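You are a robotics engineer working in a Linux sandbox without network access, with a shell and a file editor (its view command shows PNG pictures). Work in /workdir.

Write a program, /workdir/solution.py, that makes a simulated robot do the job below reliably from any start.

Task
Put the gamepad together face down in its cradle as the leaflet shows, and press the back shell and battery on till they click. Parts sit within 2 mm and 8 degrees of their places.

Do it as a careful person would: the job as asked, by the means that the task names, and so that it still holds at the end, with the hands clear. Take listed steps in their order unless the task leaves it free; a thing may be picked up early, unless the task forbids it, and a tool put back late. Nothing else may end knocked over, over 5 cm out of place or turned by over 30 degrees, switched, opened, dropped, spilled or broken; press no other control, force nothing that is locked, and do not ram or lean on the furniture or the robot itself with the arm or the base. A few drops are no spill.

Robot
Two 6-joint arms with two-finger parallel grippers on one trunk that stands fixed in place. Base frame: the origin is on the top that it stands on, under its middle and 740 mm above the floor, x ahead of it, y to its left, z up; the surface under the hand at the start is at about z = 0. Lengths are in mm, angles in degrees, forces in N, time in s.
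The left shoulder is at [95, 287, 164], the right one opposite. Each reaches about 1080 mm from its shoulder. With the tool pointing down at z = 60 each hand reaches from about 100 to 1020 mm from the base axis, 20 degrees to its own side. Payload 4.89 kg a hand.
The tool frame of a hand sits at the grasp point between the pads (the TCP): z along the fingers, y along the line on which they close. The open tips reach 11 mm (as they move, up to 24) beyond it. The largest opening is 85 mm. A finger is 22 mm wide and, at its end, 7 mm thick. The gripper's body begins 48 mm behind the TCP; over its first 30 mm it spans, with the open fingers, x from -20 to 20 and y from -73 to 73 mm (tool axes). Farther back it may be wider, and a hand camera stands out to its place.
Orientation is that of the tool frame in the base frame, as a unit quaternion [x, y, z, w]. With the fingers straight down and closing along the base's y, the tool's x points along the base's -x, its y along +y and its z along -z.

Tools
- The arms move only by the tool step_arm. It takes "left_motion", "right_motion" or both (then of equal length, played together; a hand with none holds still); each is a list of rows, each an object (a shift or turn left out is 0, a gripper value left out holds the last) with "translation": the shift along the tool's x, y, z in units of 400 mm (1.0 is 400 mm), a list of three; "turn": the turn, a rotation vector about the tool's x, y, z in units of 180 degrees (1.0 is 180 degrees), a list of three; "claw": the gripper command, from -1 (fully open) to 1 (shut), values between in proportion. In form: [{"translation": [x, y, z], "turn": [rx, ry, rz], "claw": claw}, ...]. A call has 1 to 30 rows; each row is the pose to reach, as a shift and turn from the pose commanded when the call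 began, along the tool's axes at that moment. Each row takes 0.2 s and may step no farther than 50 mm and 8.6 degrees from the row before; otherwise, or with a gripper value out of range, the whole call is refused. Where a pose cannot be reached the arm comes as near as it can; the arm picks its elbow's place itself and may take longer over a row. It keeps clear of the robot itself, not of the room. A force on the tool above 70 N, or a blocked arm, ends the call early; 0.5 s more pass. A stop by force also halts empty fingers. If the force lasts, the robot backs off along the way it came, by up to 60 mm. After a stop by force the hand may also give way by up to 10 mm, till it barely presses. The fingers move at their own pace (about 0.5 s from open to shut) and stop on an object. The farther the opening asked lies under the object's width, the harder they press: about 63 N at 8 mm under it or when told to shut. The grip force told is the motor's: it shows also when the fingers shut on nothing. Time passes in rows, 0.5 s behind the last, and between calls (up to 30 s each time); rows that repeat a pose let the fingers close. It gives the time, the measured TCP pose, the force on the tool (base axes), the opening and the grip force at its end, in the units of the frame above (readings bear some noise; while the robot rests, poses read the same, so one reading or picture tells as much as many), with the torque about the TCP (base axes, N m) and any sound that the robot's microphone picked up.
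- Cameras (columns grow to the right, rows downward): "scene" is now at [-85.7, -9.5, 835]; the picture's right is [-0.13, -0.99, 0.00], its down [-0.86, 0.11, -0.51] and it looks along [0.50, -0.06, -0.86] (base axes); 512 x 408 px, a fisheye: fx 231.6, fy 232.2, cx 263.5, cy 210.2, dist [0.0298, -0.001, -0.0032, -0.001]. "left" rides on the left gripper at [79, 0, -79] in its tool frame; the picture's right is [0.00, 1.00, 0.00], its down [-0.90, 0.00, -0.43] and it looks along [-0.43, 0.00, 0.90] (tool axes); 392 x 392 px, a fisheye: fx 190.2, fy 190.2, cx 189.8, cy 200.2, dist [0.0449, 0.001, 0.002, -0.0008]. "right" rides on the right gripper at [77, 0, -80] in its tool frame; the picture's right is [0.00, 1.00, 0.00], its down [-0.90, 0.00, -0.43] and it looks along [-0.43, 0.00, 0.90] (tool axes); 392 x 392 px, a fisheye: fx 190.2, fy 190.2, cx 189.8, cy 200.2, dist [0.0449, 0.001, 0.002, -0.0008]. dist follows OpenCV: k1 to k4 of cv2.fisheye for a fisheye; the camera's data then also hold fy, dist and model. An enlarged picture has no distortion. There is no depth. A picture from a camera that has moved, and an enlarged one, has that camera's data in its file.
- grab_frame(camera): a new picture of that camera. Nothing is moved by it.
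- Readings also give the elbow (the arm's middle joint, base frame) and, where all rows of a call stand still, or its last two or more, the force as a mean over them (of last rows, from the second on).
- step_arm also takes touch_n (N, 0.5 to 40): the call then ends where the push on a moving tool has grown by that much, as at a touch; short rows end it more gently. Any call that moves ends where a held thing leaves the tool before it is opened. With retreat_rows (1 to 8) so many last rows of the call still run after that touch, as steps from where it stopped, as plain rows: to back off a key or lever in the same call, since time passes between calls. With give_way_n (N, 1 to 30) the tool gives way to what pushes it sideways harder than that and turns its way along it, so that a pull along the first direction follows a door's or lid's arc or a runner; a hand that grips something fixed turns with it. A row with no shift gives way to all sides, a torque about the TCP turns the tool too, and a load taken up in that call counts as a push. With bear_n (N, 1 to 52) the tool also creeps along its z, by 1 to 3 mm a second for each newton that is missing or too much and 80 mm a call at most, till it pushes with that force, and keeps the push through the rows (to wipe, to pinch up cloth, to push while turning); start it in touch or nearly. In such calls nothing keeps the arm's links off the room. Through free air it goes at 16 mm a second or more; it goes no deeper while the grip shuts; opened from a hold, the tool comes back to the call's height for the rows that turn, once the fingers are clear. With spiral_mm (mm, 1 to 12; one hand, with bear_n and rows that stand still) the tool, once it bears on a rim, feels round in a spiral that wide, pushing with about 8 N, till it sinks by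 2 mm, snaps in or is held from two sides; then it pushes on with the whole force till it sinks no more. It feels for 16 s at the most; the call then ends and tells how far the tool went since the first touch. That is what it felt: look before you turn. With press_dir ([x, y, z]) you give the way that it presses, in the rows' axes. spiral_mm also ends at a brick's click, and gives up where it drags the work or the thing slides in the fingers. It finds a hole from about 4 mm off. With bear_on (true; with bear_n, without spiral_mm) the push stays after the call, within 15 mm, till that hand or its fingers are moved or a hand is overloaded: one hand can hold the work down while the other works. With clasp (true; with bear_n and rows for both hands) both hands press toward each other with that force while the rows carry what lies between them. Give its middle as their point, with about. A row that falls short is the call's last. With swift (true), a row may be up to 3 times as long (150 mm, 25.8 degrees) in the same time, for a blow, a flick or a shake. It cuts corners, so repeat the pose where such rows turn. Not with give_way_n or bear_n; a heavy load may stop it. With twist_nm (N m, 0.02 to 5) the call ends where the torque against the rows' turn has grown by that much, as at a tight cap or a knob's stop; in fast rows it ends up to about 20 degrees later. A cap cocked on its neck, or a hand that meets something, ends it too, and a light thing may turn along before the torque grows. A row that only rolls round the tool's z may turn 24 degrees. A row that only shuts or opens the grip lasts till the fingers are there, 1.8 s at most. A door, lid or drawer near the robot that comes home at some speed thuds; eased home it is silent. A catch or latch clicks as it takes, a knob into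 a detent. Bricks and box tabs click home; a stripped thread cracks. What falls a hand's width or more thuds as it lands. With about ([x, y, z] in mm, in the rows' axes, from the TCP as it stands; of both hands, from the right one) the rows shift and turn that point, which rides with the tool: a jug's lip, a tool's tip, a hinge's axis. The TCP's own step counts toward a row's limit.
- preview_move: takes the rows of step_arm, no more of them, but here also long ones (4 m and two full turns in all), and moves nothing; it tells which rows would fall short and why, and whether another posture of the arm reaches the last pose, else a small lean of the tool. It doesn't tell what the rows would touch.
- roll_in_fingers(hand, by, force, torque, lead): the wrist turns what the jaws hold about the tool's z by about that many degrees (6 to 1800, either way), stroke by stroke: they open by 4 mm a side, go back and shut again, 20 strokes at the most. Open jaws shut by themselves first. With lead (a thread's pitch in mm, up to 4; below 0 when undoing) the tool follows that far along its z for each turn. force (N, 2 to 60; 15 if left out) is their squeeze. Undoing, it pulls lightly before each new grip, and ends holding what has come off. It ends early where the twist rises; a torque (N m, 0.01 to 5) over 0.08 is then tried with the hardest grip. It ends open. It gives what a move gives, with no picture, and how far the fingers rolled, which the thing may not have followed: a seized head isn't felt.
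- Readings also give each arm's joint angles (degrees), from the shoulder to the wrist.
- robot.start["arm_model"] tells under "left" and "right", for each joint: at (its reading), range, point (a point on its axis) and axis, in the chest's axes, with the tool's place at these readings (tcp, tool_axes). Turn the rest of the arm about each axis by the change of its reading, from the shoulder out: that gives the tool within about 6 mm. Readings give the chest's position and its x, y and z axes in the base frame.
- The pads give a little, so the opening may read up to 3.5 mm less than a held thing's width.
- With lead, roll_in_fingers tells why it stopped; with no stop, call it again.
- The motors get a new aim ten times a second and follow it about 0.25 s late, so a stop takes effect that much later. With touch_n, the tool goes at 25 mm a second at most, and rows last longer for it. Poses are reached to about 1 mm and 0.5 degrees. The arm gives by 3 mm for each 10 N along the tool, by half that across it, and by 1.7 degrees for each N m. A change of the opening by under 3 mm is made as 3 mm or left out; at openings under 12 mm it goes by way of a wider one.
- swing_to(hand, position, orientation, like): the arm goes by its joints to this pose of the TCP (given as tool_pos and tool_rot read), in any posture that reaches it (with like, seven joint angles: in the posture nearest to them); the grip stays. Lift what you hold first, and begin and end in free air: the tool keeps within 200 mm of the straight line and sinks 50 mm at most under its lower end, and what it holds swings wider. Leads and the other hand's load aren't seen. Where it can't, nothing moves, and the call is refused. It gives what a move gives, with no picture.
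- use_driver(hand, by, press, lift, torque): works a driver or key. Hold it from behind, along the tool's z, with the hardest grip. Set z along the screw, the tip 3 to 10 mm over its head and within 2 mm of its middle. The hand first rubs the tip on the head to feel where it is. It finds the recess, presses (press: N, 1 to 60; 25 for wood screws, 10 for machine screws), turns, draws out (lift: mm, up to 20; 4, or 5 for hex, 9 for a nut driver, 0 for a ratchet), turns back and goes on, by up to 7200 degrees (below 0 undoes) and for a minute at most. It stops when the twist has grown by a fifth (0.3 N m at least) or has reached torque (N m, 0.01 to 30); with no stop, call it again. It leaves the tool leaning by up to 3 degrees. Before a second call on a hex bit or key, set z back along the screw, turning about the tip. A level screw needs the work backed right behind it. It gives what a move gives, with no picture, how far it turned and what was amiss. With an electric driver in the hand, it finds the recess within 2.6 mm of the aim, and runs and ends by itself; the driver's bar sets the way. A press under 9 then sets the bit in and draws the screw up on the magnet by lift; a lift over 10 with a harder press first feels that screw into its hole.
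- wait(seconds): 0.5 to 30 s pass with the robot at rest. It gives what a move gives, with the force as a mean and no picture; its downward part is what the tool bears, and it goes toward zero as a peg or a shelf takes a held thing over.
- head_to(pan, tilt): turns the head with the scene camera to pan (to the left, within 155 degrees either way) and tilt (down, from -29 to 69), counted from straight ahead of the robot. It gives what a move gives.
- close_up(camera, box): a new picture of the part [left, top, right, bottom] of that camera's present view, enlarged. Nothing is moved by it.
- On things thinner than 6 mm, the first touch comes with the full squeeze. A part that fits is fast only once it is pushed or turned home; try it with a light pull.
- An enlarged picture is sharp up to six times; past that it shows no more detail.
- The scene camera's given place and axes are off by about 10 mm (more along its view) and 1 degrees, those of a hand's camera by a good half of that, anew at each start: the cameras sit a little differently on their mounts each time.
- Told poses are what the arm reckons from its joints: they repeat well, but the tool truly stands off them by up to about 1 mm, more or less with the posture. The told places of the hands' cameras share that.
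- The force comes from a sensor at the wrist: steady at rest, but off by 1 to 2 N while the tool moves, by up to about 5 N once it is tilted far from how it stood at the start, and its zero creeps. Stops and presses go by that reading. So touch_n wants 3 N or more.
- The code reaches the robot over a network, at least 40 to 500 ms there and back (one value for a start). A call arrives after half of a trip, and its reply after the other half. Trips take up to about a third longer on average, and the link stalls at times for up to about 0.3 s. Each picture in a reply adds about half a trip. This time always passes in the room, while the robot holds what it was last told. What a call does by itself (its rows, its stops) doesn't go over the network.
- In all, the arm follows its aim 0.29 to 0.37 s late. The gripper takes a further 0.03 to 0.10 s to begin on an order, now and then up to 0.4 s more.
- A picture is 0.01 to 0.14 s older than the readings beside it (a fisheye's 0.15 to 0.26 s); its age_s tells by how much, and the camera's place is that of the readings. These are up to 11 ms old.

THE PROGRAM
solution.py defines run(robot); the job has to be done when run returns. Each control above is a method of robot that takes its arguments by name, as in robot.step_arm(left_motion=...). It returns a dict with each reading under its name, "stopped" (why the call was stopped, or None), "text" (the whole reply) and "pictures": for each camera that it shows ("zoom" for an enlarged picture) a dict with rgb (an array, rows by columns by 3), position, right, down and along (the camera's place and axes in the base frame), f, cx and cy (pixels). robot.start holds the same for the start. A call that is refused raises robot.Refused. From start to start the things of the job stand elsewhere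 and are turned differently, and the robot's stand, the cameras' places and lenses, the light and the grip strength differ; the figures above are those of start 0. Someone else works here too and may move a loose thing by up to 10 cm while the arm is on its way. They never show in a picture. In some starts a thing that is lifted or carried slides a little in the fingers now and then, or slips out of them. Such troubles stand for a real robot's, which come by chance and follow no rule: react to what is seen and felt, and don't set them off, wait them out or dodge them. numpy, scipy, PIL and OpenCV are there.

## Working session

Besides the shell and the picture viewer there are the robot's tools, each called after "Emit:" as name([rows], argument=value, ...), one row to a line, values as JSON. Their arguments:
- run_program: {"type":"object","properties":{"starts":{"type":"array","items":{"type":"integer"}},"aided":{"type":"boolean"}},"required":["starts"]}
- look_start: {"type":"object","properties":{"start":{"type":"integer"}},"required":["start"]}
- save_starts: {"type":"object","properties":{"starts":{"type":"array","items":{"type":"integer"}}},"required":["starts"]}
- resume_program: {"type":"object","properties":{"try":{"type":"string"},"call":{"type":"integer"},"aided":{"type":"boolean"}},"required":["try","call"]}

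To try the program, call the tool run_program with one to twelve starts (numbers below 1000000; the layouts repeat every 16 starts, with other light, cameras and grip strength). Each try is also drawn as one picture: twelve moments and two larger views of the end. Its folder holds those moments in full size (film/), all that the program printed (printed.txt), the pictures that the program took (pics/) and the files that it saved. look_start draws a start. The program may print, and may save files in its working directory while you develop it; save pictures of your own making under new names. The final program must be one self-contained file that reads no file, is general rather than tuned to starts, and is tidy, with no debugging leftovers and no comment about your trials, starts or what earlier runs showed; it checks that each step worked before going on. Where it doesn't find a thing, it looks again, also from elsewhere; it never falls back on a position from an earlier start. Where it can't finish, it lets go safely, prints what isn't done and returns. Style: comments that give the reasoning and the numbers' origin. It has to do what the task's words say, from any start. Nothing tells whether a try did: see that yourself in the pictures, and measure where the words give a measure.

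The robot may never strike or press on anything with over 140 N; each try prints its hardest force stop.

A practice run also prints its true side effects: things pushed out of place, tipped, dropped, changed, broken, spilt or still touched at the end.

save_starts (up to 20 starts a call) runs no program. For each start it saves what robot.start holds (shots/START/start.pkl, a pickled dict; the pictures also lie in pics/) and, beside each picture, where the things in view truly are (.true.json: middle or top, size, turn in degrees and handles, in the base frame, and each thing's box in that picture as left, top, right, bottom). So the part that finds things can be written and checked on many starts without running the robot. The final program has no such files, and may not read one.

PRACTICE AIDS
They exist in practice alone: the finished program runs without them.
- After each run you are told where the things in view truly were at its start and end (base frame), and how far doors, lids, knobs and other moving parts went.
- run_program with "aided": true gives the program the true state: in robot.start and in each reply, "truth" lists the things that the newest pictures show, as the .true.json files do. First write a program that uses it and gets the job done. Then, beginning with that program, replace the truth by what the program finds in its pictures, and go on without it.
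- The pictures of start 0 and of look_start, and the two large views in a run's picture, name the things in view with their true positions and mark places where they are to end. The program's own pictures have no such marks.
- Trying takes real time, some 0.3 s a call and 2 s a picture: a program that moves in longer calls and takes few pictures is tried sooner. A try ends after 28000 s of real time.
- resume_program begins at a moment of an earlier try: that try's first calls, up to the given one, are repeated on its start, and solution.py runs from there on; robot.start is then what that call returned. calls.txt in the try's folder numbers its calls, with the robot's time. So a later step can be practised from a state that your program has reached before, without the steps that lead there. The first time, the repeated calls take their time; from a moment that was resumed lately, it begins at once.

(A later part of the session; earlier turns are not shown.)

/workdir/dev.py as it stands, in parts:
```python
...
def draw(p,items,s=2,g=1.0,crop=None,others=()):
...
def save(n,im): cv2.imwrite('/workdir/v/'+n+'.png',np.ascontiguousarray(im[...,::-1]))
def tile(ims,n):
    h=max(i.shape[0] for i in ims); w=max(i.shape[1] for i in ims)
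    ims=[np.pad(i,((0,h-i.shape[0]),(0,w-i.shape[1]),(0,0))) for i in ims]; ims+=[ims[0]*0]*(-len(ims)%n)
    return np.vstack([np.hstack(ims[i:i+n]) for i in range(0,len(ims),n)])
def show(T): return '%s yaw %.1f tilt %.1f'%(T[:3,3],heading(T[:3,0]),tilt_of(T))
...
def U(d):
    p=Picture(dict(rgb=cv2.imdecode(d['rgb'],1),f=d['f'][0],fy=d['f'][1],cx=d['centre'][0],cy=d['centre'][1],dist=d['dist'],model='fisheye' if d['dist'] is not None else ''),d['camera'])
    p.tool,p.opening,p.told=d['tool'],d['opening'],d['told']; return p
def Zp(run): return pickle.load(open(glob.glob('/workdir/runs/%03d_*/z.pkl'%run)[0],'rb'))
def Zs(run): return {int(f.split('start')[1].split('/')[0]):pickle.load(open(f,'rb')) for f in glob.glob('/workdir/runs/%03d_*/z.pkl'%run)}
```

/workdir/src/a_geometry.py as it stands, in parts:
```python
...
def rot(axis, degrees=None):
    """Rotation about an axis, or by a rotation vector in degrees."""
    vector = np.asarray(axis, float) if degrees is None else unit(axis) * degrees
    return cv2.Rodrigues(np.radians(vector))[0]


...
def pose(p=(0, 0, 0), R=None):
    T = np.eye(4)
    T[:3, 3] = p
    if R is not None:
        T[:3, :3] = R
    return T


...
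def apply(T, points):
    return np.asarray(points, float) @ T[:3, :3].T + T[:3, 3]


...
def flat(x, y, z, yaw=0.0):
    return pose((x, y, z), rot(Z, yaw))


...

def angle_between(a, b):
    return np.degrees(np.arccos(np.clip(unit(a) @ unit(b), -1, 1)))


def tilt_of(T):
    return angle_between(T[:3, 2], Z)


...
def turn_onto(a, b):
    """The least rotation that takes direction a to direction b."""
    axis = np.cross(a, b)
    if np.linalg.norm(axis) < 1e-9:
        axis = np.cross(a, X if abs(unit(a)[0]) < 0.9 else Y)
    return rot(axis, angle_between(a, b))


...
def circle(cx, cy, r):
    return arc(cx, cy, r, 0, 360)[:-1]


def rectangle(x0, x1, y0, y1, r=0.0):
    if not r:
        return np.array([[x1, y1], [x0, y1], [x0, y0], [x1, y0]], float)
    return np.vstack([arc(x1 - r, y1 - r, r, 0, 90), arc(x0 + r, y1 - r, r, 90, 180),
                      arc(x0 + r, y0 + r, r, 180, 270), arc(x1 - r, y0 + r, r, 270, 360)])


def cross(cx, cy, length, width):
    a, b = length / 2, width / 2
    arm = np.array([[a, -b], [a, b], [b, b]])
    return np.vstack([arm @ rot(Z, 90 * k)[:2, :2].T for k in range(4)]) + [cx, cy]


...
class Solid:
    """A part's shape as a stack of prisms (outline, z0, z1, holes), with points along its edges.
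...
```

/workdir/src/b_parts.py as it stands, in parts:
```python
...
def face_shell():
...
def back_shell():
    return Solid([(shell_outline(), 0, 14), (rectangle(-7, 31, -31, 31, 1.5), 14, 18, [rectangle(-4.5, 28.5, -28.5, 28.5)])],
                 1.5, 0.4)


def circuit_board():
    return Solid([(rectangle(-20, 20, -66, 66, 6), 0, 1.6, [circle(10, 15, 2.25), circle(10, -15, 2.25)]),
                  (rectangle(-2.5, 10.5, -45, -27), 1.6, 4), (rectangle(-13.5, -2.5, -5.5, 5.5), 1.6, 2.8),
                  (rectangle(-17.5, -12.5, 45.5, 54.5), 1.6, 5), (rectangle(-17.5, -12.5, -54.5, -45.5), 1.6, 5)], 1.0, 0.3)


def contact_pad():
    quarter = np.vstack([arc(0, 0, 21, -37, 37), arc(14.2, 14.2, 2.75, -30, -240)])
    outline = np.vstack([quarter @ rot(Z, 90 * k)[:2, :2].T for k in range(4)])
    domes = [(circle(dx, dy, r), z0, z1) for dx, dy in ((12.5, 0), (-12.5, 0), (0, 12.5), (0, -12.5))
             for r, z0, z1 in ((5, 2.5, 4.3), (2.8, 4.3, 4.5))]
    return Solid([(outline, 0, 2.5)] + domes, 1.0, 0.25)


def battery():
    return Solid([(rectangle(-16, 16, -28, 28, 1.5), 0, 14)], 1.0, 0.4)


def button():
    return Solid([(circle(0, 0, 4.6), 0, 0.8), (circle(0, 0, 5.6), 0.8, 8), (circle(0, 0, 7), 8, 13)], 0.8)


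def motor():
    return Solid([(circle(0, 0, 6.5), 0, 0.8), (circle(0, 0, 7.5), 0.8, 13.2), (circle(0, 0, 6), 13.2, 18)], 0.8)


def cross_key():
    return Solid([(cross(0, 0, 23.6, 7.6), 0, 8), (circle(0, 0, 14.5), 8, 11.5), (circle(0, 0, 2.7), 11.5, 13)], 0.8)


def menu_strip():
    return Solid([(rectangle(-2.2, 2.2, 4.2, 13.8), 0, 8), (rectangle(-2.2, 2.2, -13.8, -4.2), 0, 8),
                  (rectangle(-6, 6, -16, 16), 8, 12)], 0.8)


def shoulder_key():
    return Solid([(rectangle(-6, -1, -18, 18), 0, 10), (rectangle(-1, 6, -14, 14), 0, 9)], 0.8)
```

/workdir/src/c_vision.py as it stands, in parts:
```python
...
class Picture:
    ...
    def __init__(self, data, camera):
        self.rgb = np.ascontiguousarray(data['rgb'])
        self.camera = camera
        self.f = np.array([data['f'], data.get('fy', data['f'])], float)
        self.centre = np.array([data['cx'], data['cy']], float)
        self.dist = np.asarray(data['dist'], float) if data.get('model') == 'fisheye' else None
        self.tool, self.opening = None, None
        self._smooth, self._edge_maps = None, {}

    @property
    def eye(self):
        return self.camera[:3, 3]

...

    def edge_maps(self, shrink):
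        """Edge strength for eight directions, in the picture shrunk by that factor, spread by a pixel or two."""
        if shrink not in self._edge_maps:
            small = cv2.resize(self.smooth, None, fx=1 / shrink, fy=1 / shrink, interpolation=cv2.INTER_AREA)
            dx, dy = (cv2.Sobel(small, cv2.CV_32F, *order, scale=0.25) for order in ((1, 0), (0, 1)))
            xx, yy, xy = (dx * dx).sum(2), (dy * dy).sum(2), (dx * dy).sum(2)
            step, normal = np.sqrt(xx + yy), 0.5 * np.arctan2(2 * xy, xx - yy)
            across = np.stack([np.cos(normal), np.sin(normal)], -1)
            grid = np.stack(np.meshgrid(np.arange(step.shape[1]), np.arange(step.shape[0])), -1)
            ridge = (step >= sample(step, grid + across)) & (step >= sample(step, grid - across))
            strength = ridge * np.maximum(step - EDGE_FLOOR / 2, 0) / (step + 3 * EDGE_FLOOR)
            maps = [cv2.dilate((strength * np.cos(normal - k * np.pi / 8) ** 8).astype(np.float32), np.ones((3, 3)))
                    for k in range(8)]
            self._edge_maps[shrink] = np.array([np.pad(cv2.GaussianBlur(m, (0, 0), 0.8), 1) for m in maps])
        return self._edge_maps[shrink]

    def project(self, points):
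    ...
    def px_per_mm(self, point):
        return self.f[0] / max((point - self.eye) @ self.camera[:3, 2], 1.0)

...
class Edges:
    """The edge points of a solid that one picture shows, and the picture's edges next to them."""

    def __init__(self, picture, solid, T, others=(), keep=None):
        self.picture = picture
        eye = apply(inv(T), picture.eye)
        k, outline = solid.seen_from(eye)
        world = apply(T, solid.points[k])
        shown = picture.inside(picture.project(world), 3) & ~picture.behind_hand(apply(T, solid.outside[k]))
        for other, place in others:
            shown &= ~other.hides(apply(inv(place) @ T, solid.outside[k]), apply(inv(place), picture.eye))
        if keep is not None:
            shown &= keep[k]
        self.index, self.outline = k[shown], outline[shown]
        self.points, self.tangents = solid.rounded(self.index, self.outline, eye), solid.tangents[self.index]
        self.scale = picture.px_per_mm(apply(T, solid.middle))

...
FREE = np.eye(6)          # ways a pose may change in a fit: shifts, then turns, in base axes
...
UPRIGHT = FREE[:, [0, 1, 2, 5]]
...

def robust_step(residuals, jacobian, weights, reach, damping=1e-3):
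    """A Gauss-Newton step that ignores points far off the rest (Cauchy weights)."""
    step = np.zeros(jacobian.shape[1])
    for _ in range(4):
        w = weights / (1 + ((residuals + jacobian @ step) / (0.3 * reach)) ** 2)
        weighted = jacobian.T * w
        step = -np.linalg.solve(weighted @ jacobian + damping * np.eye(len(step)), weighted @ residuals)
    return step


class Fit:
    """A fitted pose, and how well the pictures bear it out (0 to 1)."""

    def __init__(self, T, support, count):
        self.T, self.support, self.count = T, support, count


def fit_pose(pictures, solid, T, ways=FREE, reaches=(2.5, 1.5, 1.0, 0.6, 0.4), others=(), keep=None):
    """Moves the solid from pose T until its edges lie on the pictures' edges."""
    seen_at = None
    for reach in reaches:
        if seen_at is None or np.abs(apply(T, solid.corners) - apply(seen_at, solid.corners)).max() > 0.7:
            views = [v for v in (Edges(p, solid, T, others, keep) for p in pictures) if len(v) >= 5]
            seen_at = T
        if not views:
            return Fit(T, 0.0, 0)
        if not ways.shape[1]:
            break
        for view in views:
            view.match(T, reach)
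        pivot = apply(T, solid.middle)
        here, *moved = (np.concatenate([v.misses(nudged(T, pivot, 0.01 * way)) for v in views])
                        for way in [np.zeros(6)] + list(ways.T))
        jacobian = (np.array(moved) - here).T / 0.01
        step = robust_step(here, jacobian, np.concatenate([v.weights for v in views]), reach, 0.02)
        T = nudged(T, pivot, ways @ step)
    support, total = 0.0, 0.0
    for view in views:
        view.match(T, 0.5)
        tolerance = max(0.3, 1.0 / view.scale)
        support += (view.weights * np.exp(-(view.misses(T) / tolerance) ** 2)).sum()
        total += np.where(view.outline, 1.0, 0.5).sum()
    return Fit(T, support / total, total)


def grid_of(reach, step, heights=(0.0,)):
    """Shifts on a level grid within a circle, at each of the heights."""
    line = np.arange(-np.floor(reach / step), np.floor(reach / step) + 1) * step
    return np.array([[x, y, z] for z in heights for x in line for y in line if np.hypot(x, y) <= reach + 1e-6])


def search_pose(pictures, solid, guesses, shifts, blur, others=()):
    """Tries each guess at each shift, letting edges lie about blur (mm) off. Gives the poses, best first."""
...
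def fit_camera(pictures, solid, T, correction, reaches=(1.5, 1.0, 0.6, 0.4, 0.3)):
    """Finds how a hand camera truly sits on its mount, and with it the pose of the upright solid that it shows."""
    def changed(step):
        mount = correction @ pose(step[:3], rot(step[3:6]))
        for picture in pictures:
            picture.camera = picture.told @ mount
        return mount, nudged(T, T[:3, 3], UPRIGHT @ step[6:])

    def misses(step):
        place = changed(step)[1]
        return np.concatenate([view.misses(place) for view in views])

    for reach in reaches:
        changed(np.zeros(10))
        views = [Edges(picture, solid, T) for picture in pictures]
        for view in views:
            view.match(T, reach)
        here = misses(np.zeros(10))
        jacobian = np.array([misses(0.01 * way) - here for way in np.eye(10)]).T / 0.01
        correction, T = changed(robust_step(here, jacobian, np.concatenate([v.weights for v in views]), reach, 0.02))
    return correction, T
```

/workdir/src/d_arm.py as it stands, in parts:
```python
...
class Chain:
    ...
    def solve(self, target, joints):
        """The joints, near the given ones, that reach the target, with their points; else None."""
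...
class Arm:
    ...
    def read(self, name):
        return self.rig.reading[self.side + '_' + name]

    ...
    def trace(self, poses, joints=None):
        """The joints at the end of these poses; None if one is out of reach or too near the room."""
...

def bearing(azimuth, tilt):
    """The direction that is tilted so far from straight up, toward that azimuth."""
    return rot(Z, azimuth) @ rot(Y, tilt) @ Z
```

View /workdir/v/a.png

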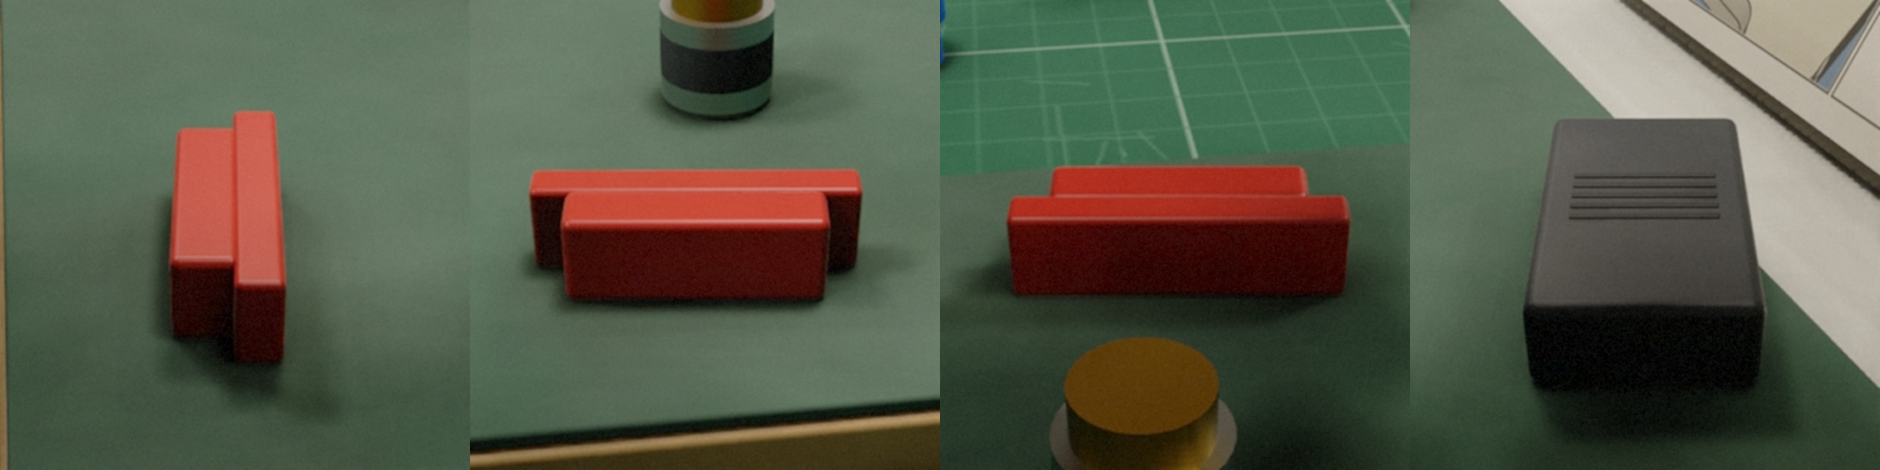

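```bash
cd /workdir && cat > t3.py <<'E'
from dev import *
z=Zp(11)
pics=[U(d) for d in z['p'][:3]]
def B(p): return Solid([(rectangle(-6,p[0],-p[1],p[1]),0,p[2]),(rectangle(p[0],p[3],-p[4],p[4]),p[5],p[6])],0.5,fillet=p[7])
p=np.array([-1,18,10,5.7,14,0,9.7,.8])
T=fit_pose(pics,B(p),flat(216,168,10,172),UPRIGHT).T; print(show(T))
for rnd in range(3):
  for i in range(8):
    xs=np.arange(-.6,.61,.1); sc=[fit_pose(pics,B(p+np.eye(8)[i]*x),T,UPRIGHT,(.5,.3)).support for x in xs]
    sc=np.convolve(np.pad(sc,1,'edge'),[1,2,1],'valid'); p[i]+=xs[np.argmax(sc)]
  T=fit_pose(pics,B(p),T,UPRIGHT).T
  print(p,max(sc)/4,show(T),show(fit_pose(pics,B(p),T).T))
save('a',tile([draw(q,[(B(p),T)],3,1.6,60) for q in pics[:2]],2))
E
python3 t3.py
```

```text
[215.21 168.67  11.15] yaw 172.2 tilt 0.0
[-1.  17.8  9.7  5.5 14.  -0.   9.7  0.7] 0.5433871033661717 [215.18 168.68  11.39] yaw 172.2 tilt 0.0 [215.16 168.67  11.39] yaw 172.2 tilt 0.2
[-0.8 17.8  9.7  5.5 14.   0.1  9.7  0.7] 0.5523319035144946 [215.18 168.68  11.37] yaw 172.2 tilt 0.0 [215.17 168.68  11.37] yaw 172.2 tilt 0.1
[-0.8 17.8  9.7  5.5 14.   0.1  9.7  0.7] 0.5521770985606479 [215.18 168.68  11.37] yaw 172.2 tilt 0.0 [215.17 168.68  11.37] yaw 172.2 tilt 0.1
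```

View /workdir/v/a.png

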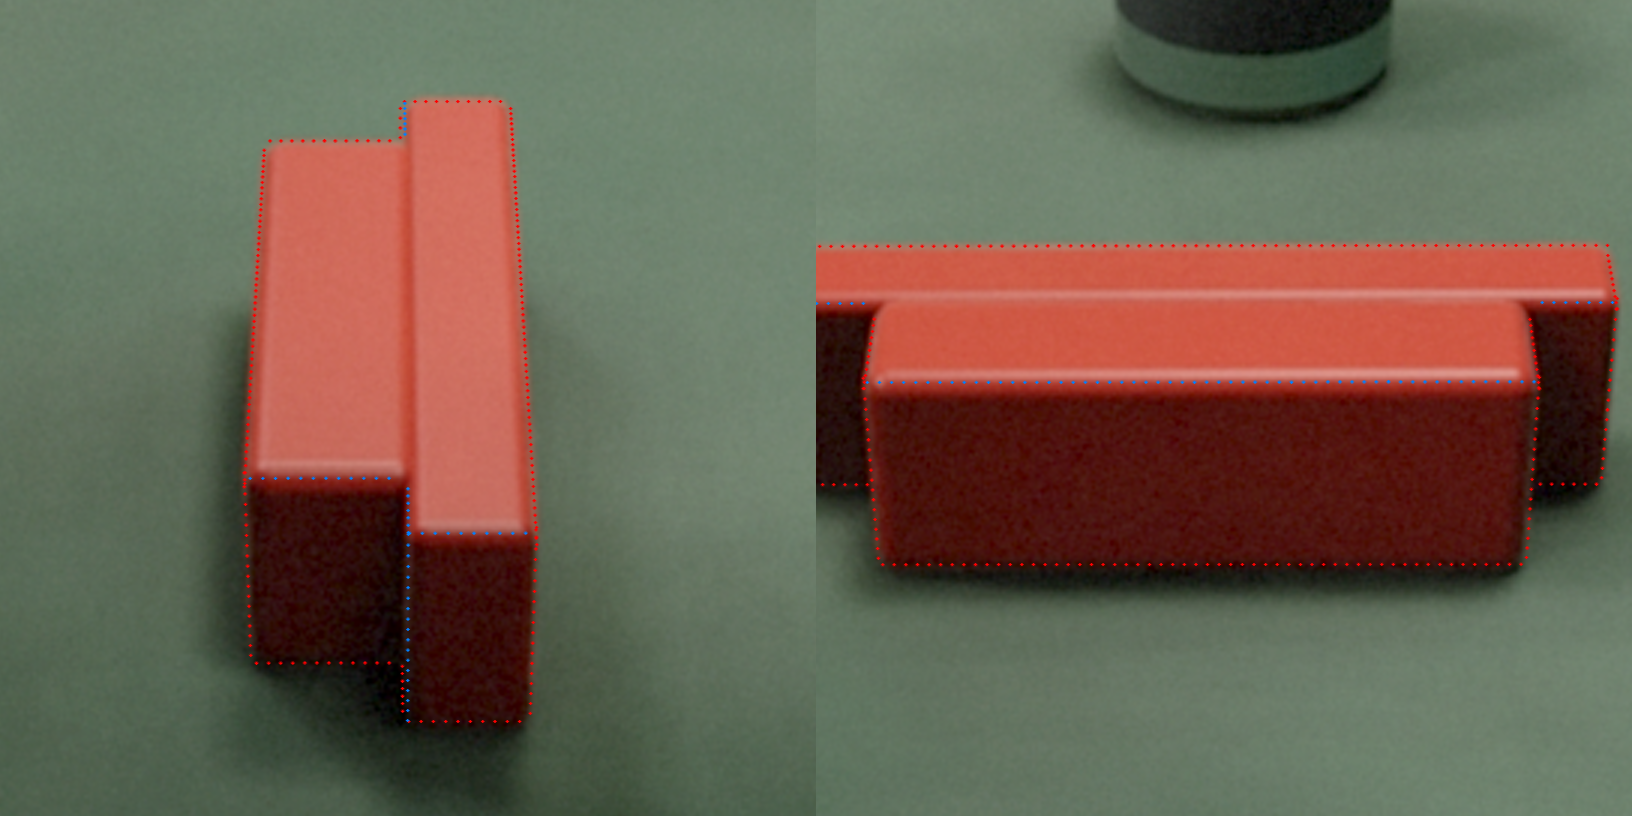

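```bash
cd /workdir
python3 - <<'E'
s=open('src/b_parts.py').read()
i=s.index("def battery():")
s=s[:i]+'''def battery():
    return Solid([(rectangle(-16, 16, -28, 28), 0, 13.4)], 1.0, 0.4, fillet=1.2)


def button():
    return Solid([(circle(0, 0, 4.7), 0, 0.9), (circle(0, 0, 5.8), 0.9, 8), (circle(0, 0, 7.03), 8, 13)], 0.8)


def motor():
    return Solid([(circle(0, 0, 6.4), 0, 1), (circle(0, 0, 7.53), 1, 13), (circle(0, 0, 6.02), 13, 18)], 0.8)


def cross_key():
    return Solid([(cross(0, 0, 23.5, 7.3), 0, 8), (circle(0, 0, 14.5), 8, 11.5), (circle(0, 0, 2.5), 11.5, 12.8)], 0.8)


def menu_strip():
    return Solid([(rectangle(-2, 2, 4.1, 13.9), 0, 7.9), (rectangle(-2, 2, -13.9, -4.1), 0, 7.9),
                  (rectangle(-6, 6, -15.95, 15.95), 7.9, 12)], 0.8, fillet=0.5)


def shoulder_key():
    return Solid([(rectangle(-5.75, -0.65, -17.9, 17.9), 0, 9.9), (rectangle(-0.65, 5.75, -14, 14), 0, 9.9)], 0.8, fillet=0.8)


class Pinch:
    """Two opposite faces to grip: the frame's y runs between them, and they span x and z in that frame."""

    def __init__(self, width, x, z, frame=np.eye(4), offsets=(0, -4, 4), cost=0.0):
        self.width, self.frame, self.offsets, self.cost = width, frame, offsets, cost
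        self.patch = np.array([[a, 0, b] for a in np.linspace(*x, 7) for b in np.linspace(*z, 7)])


class Kind:
    """What a part looks like, how it can lie and how it can be gripped.

    colours: ranges of hue, saturation and value (against the table's white).
    spins: in how many turns about its z it is the same; rolls: the turns about its y in which it rests.
    drop: how far over its seat it may be let go, with its pegs or walls already guiding it.
    """

    def __init__(self, name, solid, colours, spins, rolls, pinches, drop, squeeze=2.5, flips=False):
        self.name, self.solid, self.colours, self.spins, self.rolls = name, solid, colours, spins, rolls
        self.pinches, self.drop, self.squeeze = pinches, drop, squeeze
        self.small = solid.radius < 25
        self.symmetries = [flat(0, 0, 0, 360 * k / spins) for k in range(spins)]
        if flips:
            self.symmetries.append(pose((0, 0, solid.high[2]), rot(X, 180)))

    def attitudes(self, leaning=False):
        """Rotations in which it may lie: its rests on a flat top, or those leaning on something."""
        step = 15 if self.small else 5
        if not leaning:
            return [rot(Z, yaw) @ rot(Y, roll) for roll in self.rolls
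                    for yaw in np.arange(0, 360 if roll % 180 else 360 / self.spins, step)]
        leans = [rot(bearing(azimuth, 90), 22 if self.small else 9) for azimuth in range(0, 360, 60)]
        return [lean @ R for lean in leans for R in self.attitudes()]

    def nearest(self, T, like):
        """Of the poses that look the same as T, the one that is turned most like the given one."""
        if self.spins == ROUND:
            return pose(T[:3, 3], turn_onto(like[:3, 2], T[:3, 2]) @ like[:3, :3])
        return max((T @ S for S in self.symmetries), key=lambda U: np.trace(U[:3, :3].T @ like[:3, :3]))

    def upright(self, T):
        return min((T @ S for S in self.symmetries[:1] + self.symmetries[self.spins:]), key=tilt_of)


ROUND = 24
ACROSS = flat(0, 0, 0, 90)
PALE, DARK = (0, 360, 0, 0.2, 0.55, 9), (0, 360, 0, 0.25, 0, 0.6)
BUTTON = button()
BUTTONS = {colour: Kind(colour + ' button', BUTTON, [ranges], ROUND, (0, 80, 180), [Pinch(14, (0, 0), (8, 13))], 6.2, 2.0)
           for colour, ranges in (('white', PALE), ('green', (112, 136, 0.5, 1, 0.25, 9)), ('orange', (12, 35, 0.5, 1, 0.3, 9)),
                                  ('blue', (205, 240, 0.45, 1, 0.2, 9)), ('pink', (300, 355, 0.12, 0.65, 0.35, 9)))}
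STRIP = Kind('menu strip', menu_strip(), [(0, 360, 0, 0.22, 0.08, 0.8)], 2, (0, 62, 180),
             [Pinch(32, (-5.5, 5.5), (8.2, 11.8)), Pinch(12, (-10, 10), (8.2, 11.8), ACROSS, (0,), 2.0)], 5.5)
CROSS = Kind('cross key', cross_key(), [DARK], 4, (0, 70, 174),
             [Pinch(29, (0, 0), (8, 11.5), flat(0, 0, 0, turn), (0, -3, 3), abs(turn) / 30) for turn in range(-30, 46, 15)], 5.5)
MOTOR = Kind('motor', motor(), [(30, 62, 0.45, 1, 0.12, 9), (0, 360, 0, 0.2, 0, 9)], ROUND, (0, 90, 180),
             [Pinch(15, (0, 0), (1, 13))], 2.5)
KEY = Kind('shoulder key', shoulder_key(), [(348, 12, 0.35, 1, 0.12, 9)], 1, (0, 90, 270),
           [Pinch(36, (-5.3, -1.1), (0.4, 9.6), offsets=(0, -2, 2, -5, 5)),
            Pinch(11.5, (-10, 10), (0.4, 9.6), ACROSS, (0,), 1.0),
            Pinch(10, (-5, 5), (-10, 10), pose((0, 0, 5), rot(X, 90)), (0,), 3.0)], 2.5, flips=True)
PAD = Kind('contact pad', contact_pad(), [(0, 360, 0, 0.2, 0.45, 9)], 4, (0, 180),
           [Pinch(42, (0, 0), (0, 2.5), flat(0, 0, 0, turn), (0, -3, 3, -6, 6), abs(turn) / 30) for turn in range(-20, 21, 10)], 3.0, 2.0)
CIRCUIT = Kind('circuit board', circuit_board(), [(255, 295, 0.35, 1, 0.15, 9)], 1, (0,),
               [Pinch(40, (-3, 3), (0, 1.6), ACROSS, (0, -17, 17, -20, 20))], 2.5)
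FACE = Kind('face shell', face_shell(), [PALE], 1, (0,), [Pinch(56, (-3, 3), (0, 10), flat(11, 0, 0, 90), (0,))], 1.0, 5.0)
BACK = Kind('back shell', back_shell(), [PALE], 1, (0,), [Pinch(56, (-3, 3), (0, 14), flat(11, 0, 0, 90), (0,))], 0.0, 5.0)
BATTERY = Kind('battery', battery(), [DARK], 2, (0, 90),
               [Pinch(32, (-5, 5), (1, 12.6), ACROSS, (0,)), Pinch(56, (-5, 5), (1, 12.6), offsets=(0,), cost=2.0)], 0.0, 5.0)
'''
open('src/b_parts.py','w').write(s)

s=open('src/d_arm.py').read()
i=s.index("\n\ndef bearing(")
b=s[i:]; s=s[:i]
open('src/d_arm.py','w').write(s)
s=open('src/a_geometry.py').read()
s=s.replace("\n\ndef angle_between",b+"\n\ndef angle_between",1)
open('src/a_geometry.py','w').write(s)

s=open('src/c_vision.py').read()
s=s.replace("""        self._smooth, self._edge_maps = None, {}
""","""        self.white = np.full(3, 200.0)
        self._smooth, self._edge_maps, self._hsv = None, {}, None
""")
s=s.replace("""    def edge_maps(self""","""    def coloured(self, colours):
        \"\"\"Which pixels lie in one of these ranges of hue, saturation and value.\"\"\"
        if self._hsv is None:
            balanced = cv2.GaussianBlur(self.rgb, (0, 0), 0.7) / self.white
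            self._hsv = np.moveaxis(cv2.cvtColor(balanced.astype(np.float32), cv2.COLOR_RGB2HSV), -1, 0)
        h, s, v = self._hsv
        mask = np.zeros(h.shape, bool)
        for h0, h1, s0, s1, v0, v1 in colours:
            # In the dark, grain alone gives some saturation.
            mask |= ((h - h0) % 360 <= ((h1 - h0) % 360 or 360)) & (s >= s0) & (s * v <= s1 * v + 0.015) & (v >= v0) & (v <= v1)
        return mask

    def silhouette(self, solid, T):
        mask = np.zeros(self.rgb.shape[:2], np.uint8)
        for outline, z0, z1, _ in solid.prisms:
            for z in np.linspace(z0, z1, int(z1 - z0) + 2):
                pixels = self.project(apply(T, np.c_[outline, np.full(len(outline), z)]))
                cv2.fillPoly(mask, [np.round(np.clip(pixels, -2000, 2000) * 8).astype(np.int32)], 1, shift=3)
        return mask

    def edge_maps(self""")
a=s.index("def robust_step"); b=s.index("class Fit")
s=s[:a]+'''def robust_step(residuals, jacobian, weights, reach, hold=0.02, so_far=0.0):
    """A Gauss-Newton step that ignores points far off the rest (Cauchy weights), and is held back toward zero."""
    step = np.zeros(jacobian.shape[1])
    for _ in range(4):
        w = weights / (1 + ((residuals + jacobian @ step) / (0.3 * reach)) ** 2)
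        weighted = jacobian.T * w
        step = -np.linalg.solve(weighted @ jacobian + hold * np.eye(len(step)), weighted @ residuals + hold * so_far)
    return step


'''+s[b:]
s=s.replace('''others=(), keep=None):
    """Moves the solid from pose T until its edges lie on the pictures' edges."""
    seen_at = None''','''others=(), likely=False):
    """Moves the solid from pose T until its edges lie on the pictures' edges.

    With likely, each way's length tells how far T is likely to be off in that way.
    """
    seen_at, so_far = None, np.zeros(ways.shape[1])''')
s=s.replace("Edges(p, solid, T, others, keep) for p","Edges(p, solid, T, others) for p")
s=s.replace("""        step = robust_step(here, jacobian, np.concatenate([v.weights for v in views]), reach, 0.02)
        T = nudged""","""        weights = np.concatenate([v.weights for v in views])
        # Neighbouring points err together: all of them tell as much as one measurement to 0.03 mm.
        step = robust_step(here, jacobian, weights, reach, *((weights.sum() * 0.03 ** 2 + 1e-6, so_far) if likely else ()))
        so_far = so_far + step
        T = nudged""")
s=s.replace("[v.weights for v in views]), reach, 0.02))","[v.weights for v in views]), reach))")
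s+='''

def colour_match(pictures, kind, T):
    """How much of the part's silhouette has its colour, and how much of a band round it."""
    shares = []
    for picture in pictures:
        silhouette, coloured = picture.silhouette(kind.solid, T), picture.coloured(kind.colours)
        mm = picture.px_per_mm(apply(T, kind.solid.middle))
        away = cv2.distanceTransform(1 - silhouette, cv2.DIST_L2, 3)
        band = (away > 0.5 * mm + 1) & (away < 3 * mm + 1)
        if silhouette.any() and band.any():
            shares.append([coloured[silhouette > 0].mean(), coloured[band].mean()])
    return np.mean(shares, 0) if shares else np.zeros(2)


def judged(pictures, kind, fit):
    fit.inside, around = colour_match(pictures, kind, fit.T)
    fit.score = fit.support + 0.4 * (fit.inside - around)
    return fit


def lying_at(solid, R, x, y):
    """The pose with that rotation whose middle is over x, y and whose lowest corner is at z = 0."""
    middle = R @ solid.middle
    return pose((x - middle[0], y - middle[1], -(solid.corners @ R[2]).min()), R)


def recognise(pictures, kind, spot, reach, levels, others=(), leaning=False):
    """The best pose for a part of this kind that lies near the spot on one of these levels."""
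    blur = 1.7 if kind.small else 3.0
    guesses = [lying_at(kind.solid, R, *spot[:2]) for R in kind.attitudes(leaning)]
    rough = search_pose(pictures, kind.solid, guesses, grid_of(reach, blur, levels), blur, others)
    reaches = (2.0, 1.4, 1.0, 0.6, 0.4) if kind.small else (4.0, 3.0, 2.0, 1.4, 1.0, 0.6, 0.4)
    fits = [fit_pose(pictures, kind.solid, fit.T, FREE, reaches, others) for fit in rough[:8 if kind.small else 4]]
    return max((judged(pictures, kind, fit) for fit in fits), key=lambda fit: fit.score)
'''
open('src/c_vision.py','w').write(s)
E
cat >> dev.py <<'E'
def white_of(v):
    px=np.vstack([U(d).rgb.reshape(-1,3) for d in v['survey'][:3]]).astype(float)
    px=px[(px.max(1)<250)&(px.min(1)>.6*px.max(1))]; b=px.sum(1); return np.median(px[b>np.percentile(b,60)],0)
def UW(ds,w):
    o=[U(d) for d in ds]
    for p in o: p.white=w
    return o
def kind_of(n):
    for k in [*BUTTONS.values()]:
        if n.split()[0]==k.name.split()[0]: return k
    for w,k in (('strip',STRIP),('cross',CROSS),('motor',MOTOR),('shoulder',KEY),('contact',PAD),('circuit',CIRCUIT),('face',FACE),('back',BACK),('battery',BATTERY)):
        if w in n: return k
E
cat > t5.py <<'E'
from dev import *
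import sys,collections
z=Zs(9); z[3]=Zp(8)
rng=np.random.default_rng(0)
BOARD=Solid([(rectangle(-130,130,-300,300),0,10)],6,2.0)
ks=sorted(z)[int(sys.argv[1])::2]
for k in ks:
    v=z[k]; w=white_of(v); others=[(BOARD,v['cradle']@flat(65,0,-10))]; s=''
    t0=time.time()
    for t,ps in v['close']:
        kind=kind_of(t['name']); pics=UW(ps,w); c=np.array(t['centre'],float)
        f=recognise(pics,kind,c+rng.uniform(-6,6,3),12,(0,10),others)
        tl=tilt_of(kind.upright(f.T)); e=np.linalg.norm(apply(f.T,kind.solid.middle)-c)
        bad=e>2 or abs(tl-t['tilt'])>4
        s+=' %s %.2f/%.2f/%.2f%s;'%(kind.name[:3],f.support,f.inside,f.score,' BAD e%.1f t%.0f/%d'%(e,tl,t['tilt']) if bad else '')
    print(k,'%.0fs'%(time.time()-t0),s,flush=True)
E
(python3 t5.py 0 > o1.txt &  python3 t5.py 1 > o2.txt; wait); cat o1.txt o2.txt
```

```text
0 9s  cro 0.39/0.97/0.72; ora 0.47/0.81/0.80; blu 0.42/0.87/0.76; men 0.49/0.94/0.81; sho 0.32/0.88/0.63 BAD e2.2 t80/0; sho 0.48/0.77/0.79; mot 0.54/0.84/0.84; mot 0.48/0.76/0.79; gre 0.43/0.67/0.70; pin 0.59/0.95/0.97; whi 0.43/0.47/0.62;
3 8s  cro 0.33/0.97/0.69; ora 0.45/0.94/0.82; gre 0.33/0.77/0.64; pin 0.50/0.77/0.80; blu 0.40/0.82/0.73; whi 0.54/0.72/0.83; men 0.35/0.89/0.61; sho 0.31/0.81/0.63 BAD e1.1 t84/0; sho 0.57/0.88/0.92; mot 0.44/0.77/0.75; mot 0.49/0.79/0.80;
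5 10s  cro 0.47/0.97/0.81; ora 0.60/0.85/0.93; blu 0.57/0.57/0.80; whi 0.60/0.72/0.89; sho 0.45/0.82/0.78; mot 0.46/0.73/0.74; mot 0.59/0.80/0.89; gre 0.44/0.85/0.78; pin 0.65/0.87/0.99; men 0.47/0.93/0.84; sho 0.59/0.84/0.93;
11 10s  cro 0.49/1.00/0.69; ora 0.61/0.91/0.97; gre 0.41/0.74/0.70; pin 0.58/0.53/0.80; blu 0.47/0.81/0.79; whi 0.58/0.72/0.86; men 0.46/0.90/0.81; sho 0.51/0.86/0.86; sho 0.25/0.79/0.52 BAD e4.2 t2/20; mot 0.54/0.76/0.73; mot 0.55/0.90/0.59;
15 10s  pin 0.44/0.71/0.72; blu 0.49/0.57/0.72; whi 0.46/0.70/0.74; sho 0.50/0.83/0.82; mot 0.41/0.83/0.59; mot 0.41/0.71/0.64; cro 0.31/0.99/0.46; ora 0.56/0.88/0.91; gre 0.34/0.70/0.62; men 0.47/0.93/0.84; sho 0.47/0.90/0.83;
1 10s  cro 0.13/0.94/0.33 BAD e3.6 t9/26; pin 0.58/0.86/0.92; men 0.31/0.90/0.67; sho 0.51/0.72/0.80; mot 0.50/0.75/0.79; ora 0.63/0.88/0.98; gre 0.49/0.64/0.74; blu 0.57/0.98/0.96; whi 0.66/0.76/0.97; sho 0.57/0.87/0.92; mot 0.54/0.73/0.83;
4 9s  cro 0.35/1.00/0.43; ora 0.59/0.84/0.93; gre 0.53/0.83/0.86; pin 0.44/0.62/0.69; blu 0.54/0.89/0.89; sho 0.36/0.87/0.69 BAD e1.3 t85/0; mot 0.48/0.78/0.79; mot 0.44/0.78/0.73; whi 0.67/0.72/0.96; men 0.48/0.95/0.86; sho 0.30/0.87/0.63 BAD e1.5 t78/0;
6 9s  cro 0.37/0.98/0.74; ora 0.48/0.89/0.84; gre 0.50/0.50/0.70; pin 0.47/0.84/0.80; whi 0.56/0.74/0.85; men 0.51/0.93/0.63; sho 0.39/0.80/0.71; mot 0.48/0.77/0.78; mot 0.49/0.75/0.58; blu 0.46/0.80/0.78; sho 0.64/0.91/1.01;
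12 10s  gre 0.41/0.49/0.61; sho 0.26/0.81/0.53 BAD e3.6 t4/16; mot 0.36/0.83/0.50; mot 0.39/0.84/0.69; cro 0.32/0.97/0.67; ora 0.51/0.77/0.81; pin 0.57/0.84/0.91; blu 0.48/0.85/0.82; whi 0.47/0.64/0.72; men 0.42/0.88/0.77; sho 0.52/0.85/0.86;
```

```bash
cd /workdir && cat > t6.py <<'E'
from dev import *
z=Zs(9); z[3]=Zp(8)
BOARD=Solid([(rectangle(-130,130,-300,300),0,10)],6,2.0)
ims=[]
for k,idx in ((0,4),(3,7),(4,5),(6,2),(11,4),(0,10),(5,2)):
    v=z[k]; w=white_of(v); others=[(BOARD,v['cradle']@flat(65,0,-10))]
    t,ps=v['close'][idx]
    kind=kind_of(t['name']); pics=UW(ps,w); c=np.array(t['centre'],float)
    guesses=[lying_at(kind.solid,R,*c[:2]) for R in kind.attitudes()]
    rough=search_pose(pics,kind.solid,guesses,grid_of(12,1.7,(0,10)),1.7,others)
    if kind is KEY:
      for f in rough[:10]:
        g=judged(pics,kind,fit_pose(pics,kind.solid,f.T,FREE,(2,1.4,1,.6,.4),others)); print('%.2f t%.0f>%.0f %.2f %.2f'%(f.support,tilt_of(f.T),tilt_of(g.T),g.support,g.score),end=' | ')
      print()
    else:
      for p in pics:
        im=p.rgb.copy(); m=p.coloured(kind.colours); ims.append(np.hstack([im[110:-110,110:-110],(m[110:-110,110:-110,None]*np.array([255,255,255])).astype(np.uint8)]))
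save('a',tile(ims,3))
E
python3 t6.py
```

```text
0.50 t90>93 0.21 0.54 | 0.50 t90>89 0.19 0.53 | 0.49 t90>86 0.24 0.57 | 0.47 t90>92 0.23 0.57 | 0.44 t90>81 0.23 0.51 | 0.43 t90>99 0.22 0.51 | 0.43 t90>100 0.20 0.51 | 0.42 t90>80 0.20 0.51 | 0.27 t90>89 0.09 0.20 | 0.26 t90>91 0.09 0.20 | 
0.56 t90>85 0.23 0.52 | 0.56 t90>94 0.22 0.51 | 0.52 t90>97 0.31 0.63 | 0.52 t90>103 0.26 0.58 | 0.44 t90>89 0.16 0.36 | 0.44 t90>91 0.16 0.36 | 0.40 t90>85 0.13 0.33 | 0.40 t90>95 0.13 0.32 | 0.26 t90>91 0.13 0.29 | 0.25 t90>87 0.09 0.30 | 
0.62 t90>95 0.36 0.69 | 0.60 t90>85 0.36 0.69 | 0.55 t90>85 0.33 0.67 | 0.54 t90>93 0.30 0.63 | 0.41 t90>91 0.14 0.40 | 0.41 t90>90 0.17 0.43 | 0.40 t90>90 0.14 0.39 | 0.40 t90>90 0.15 0.40 | 0.40 t90>91 0.11 0.25 | 0.39 t90>88 0.11 0.25 | 
```

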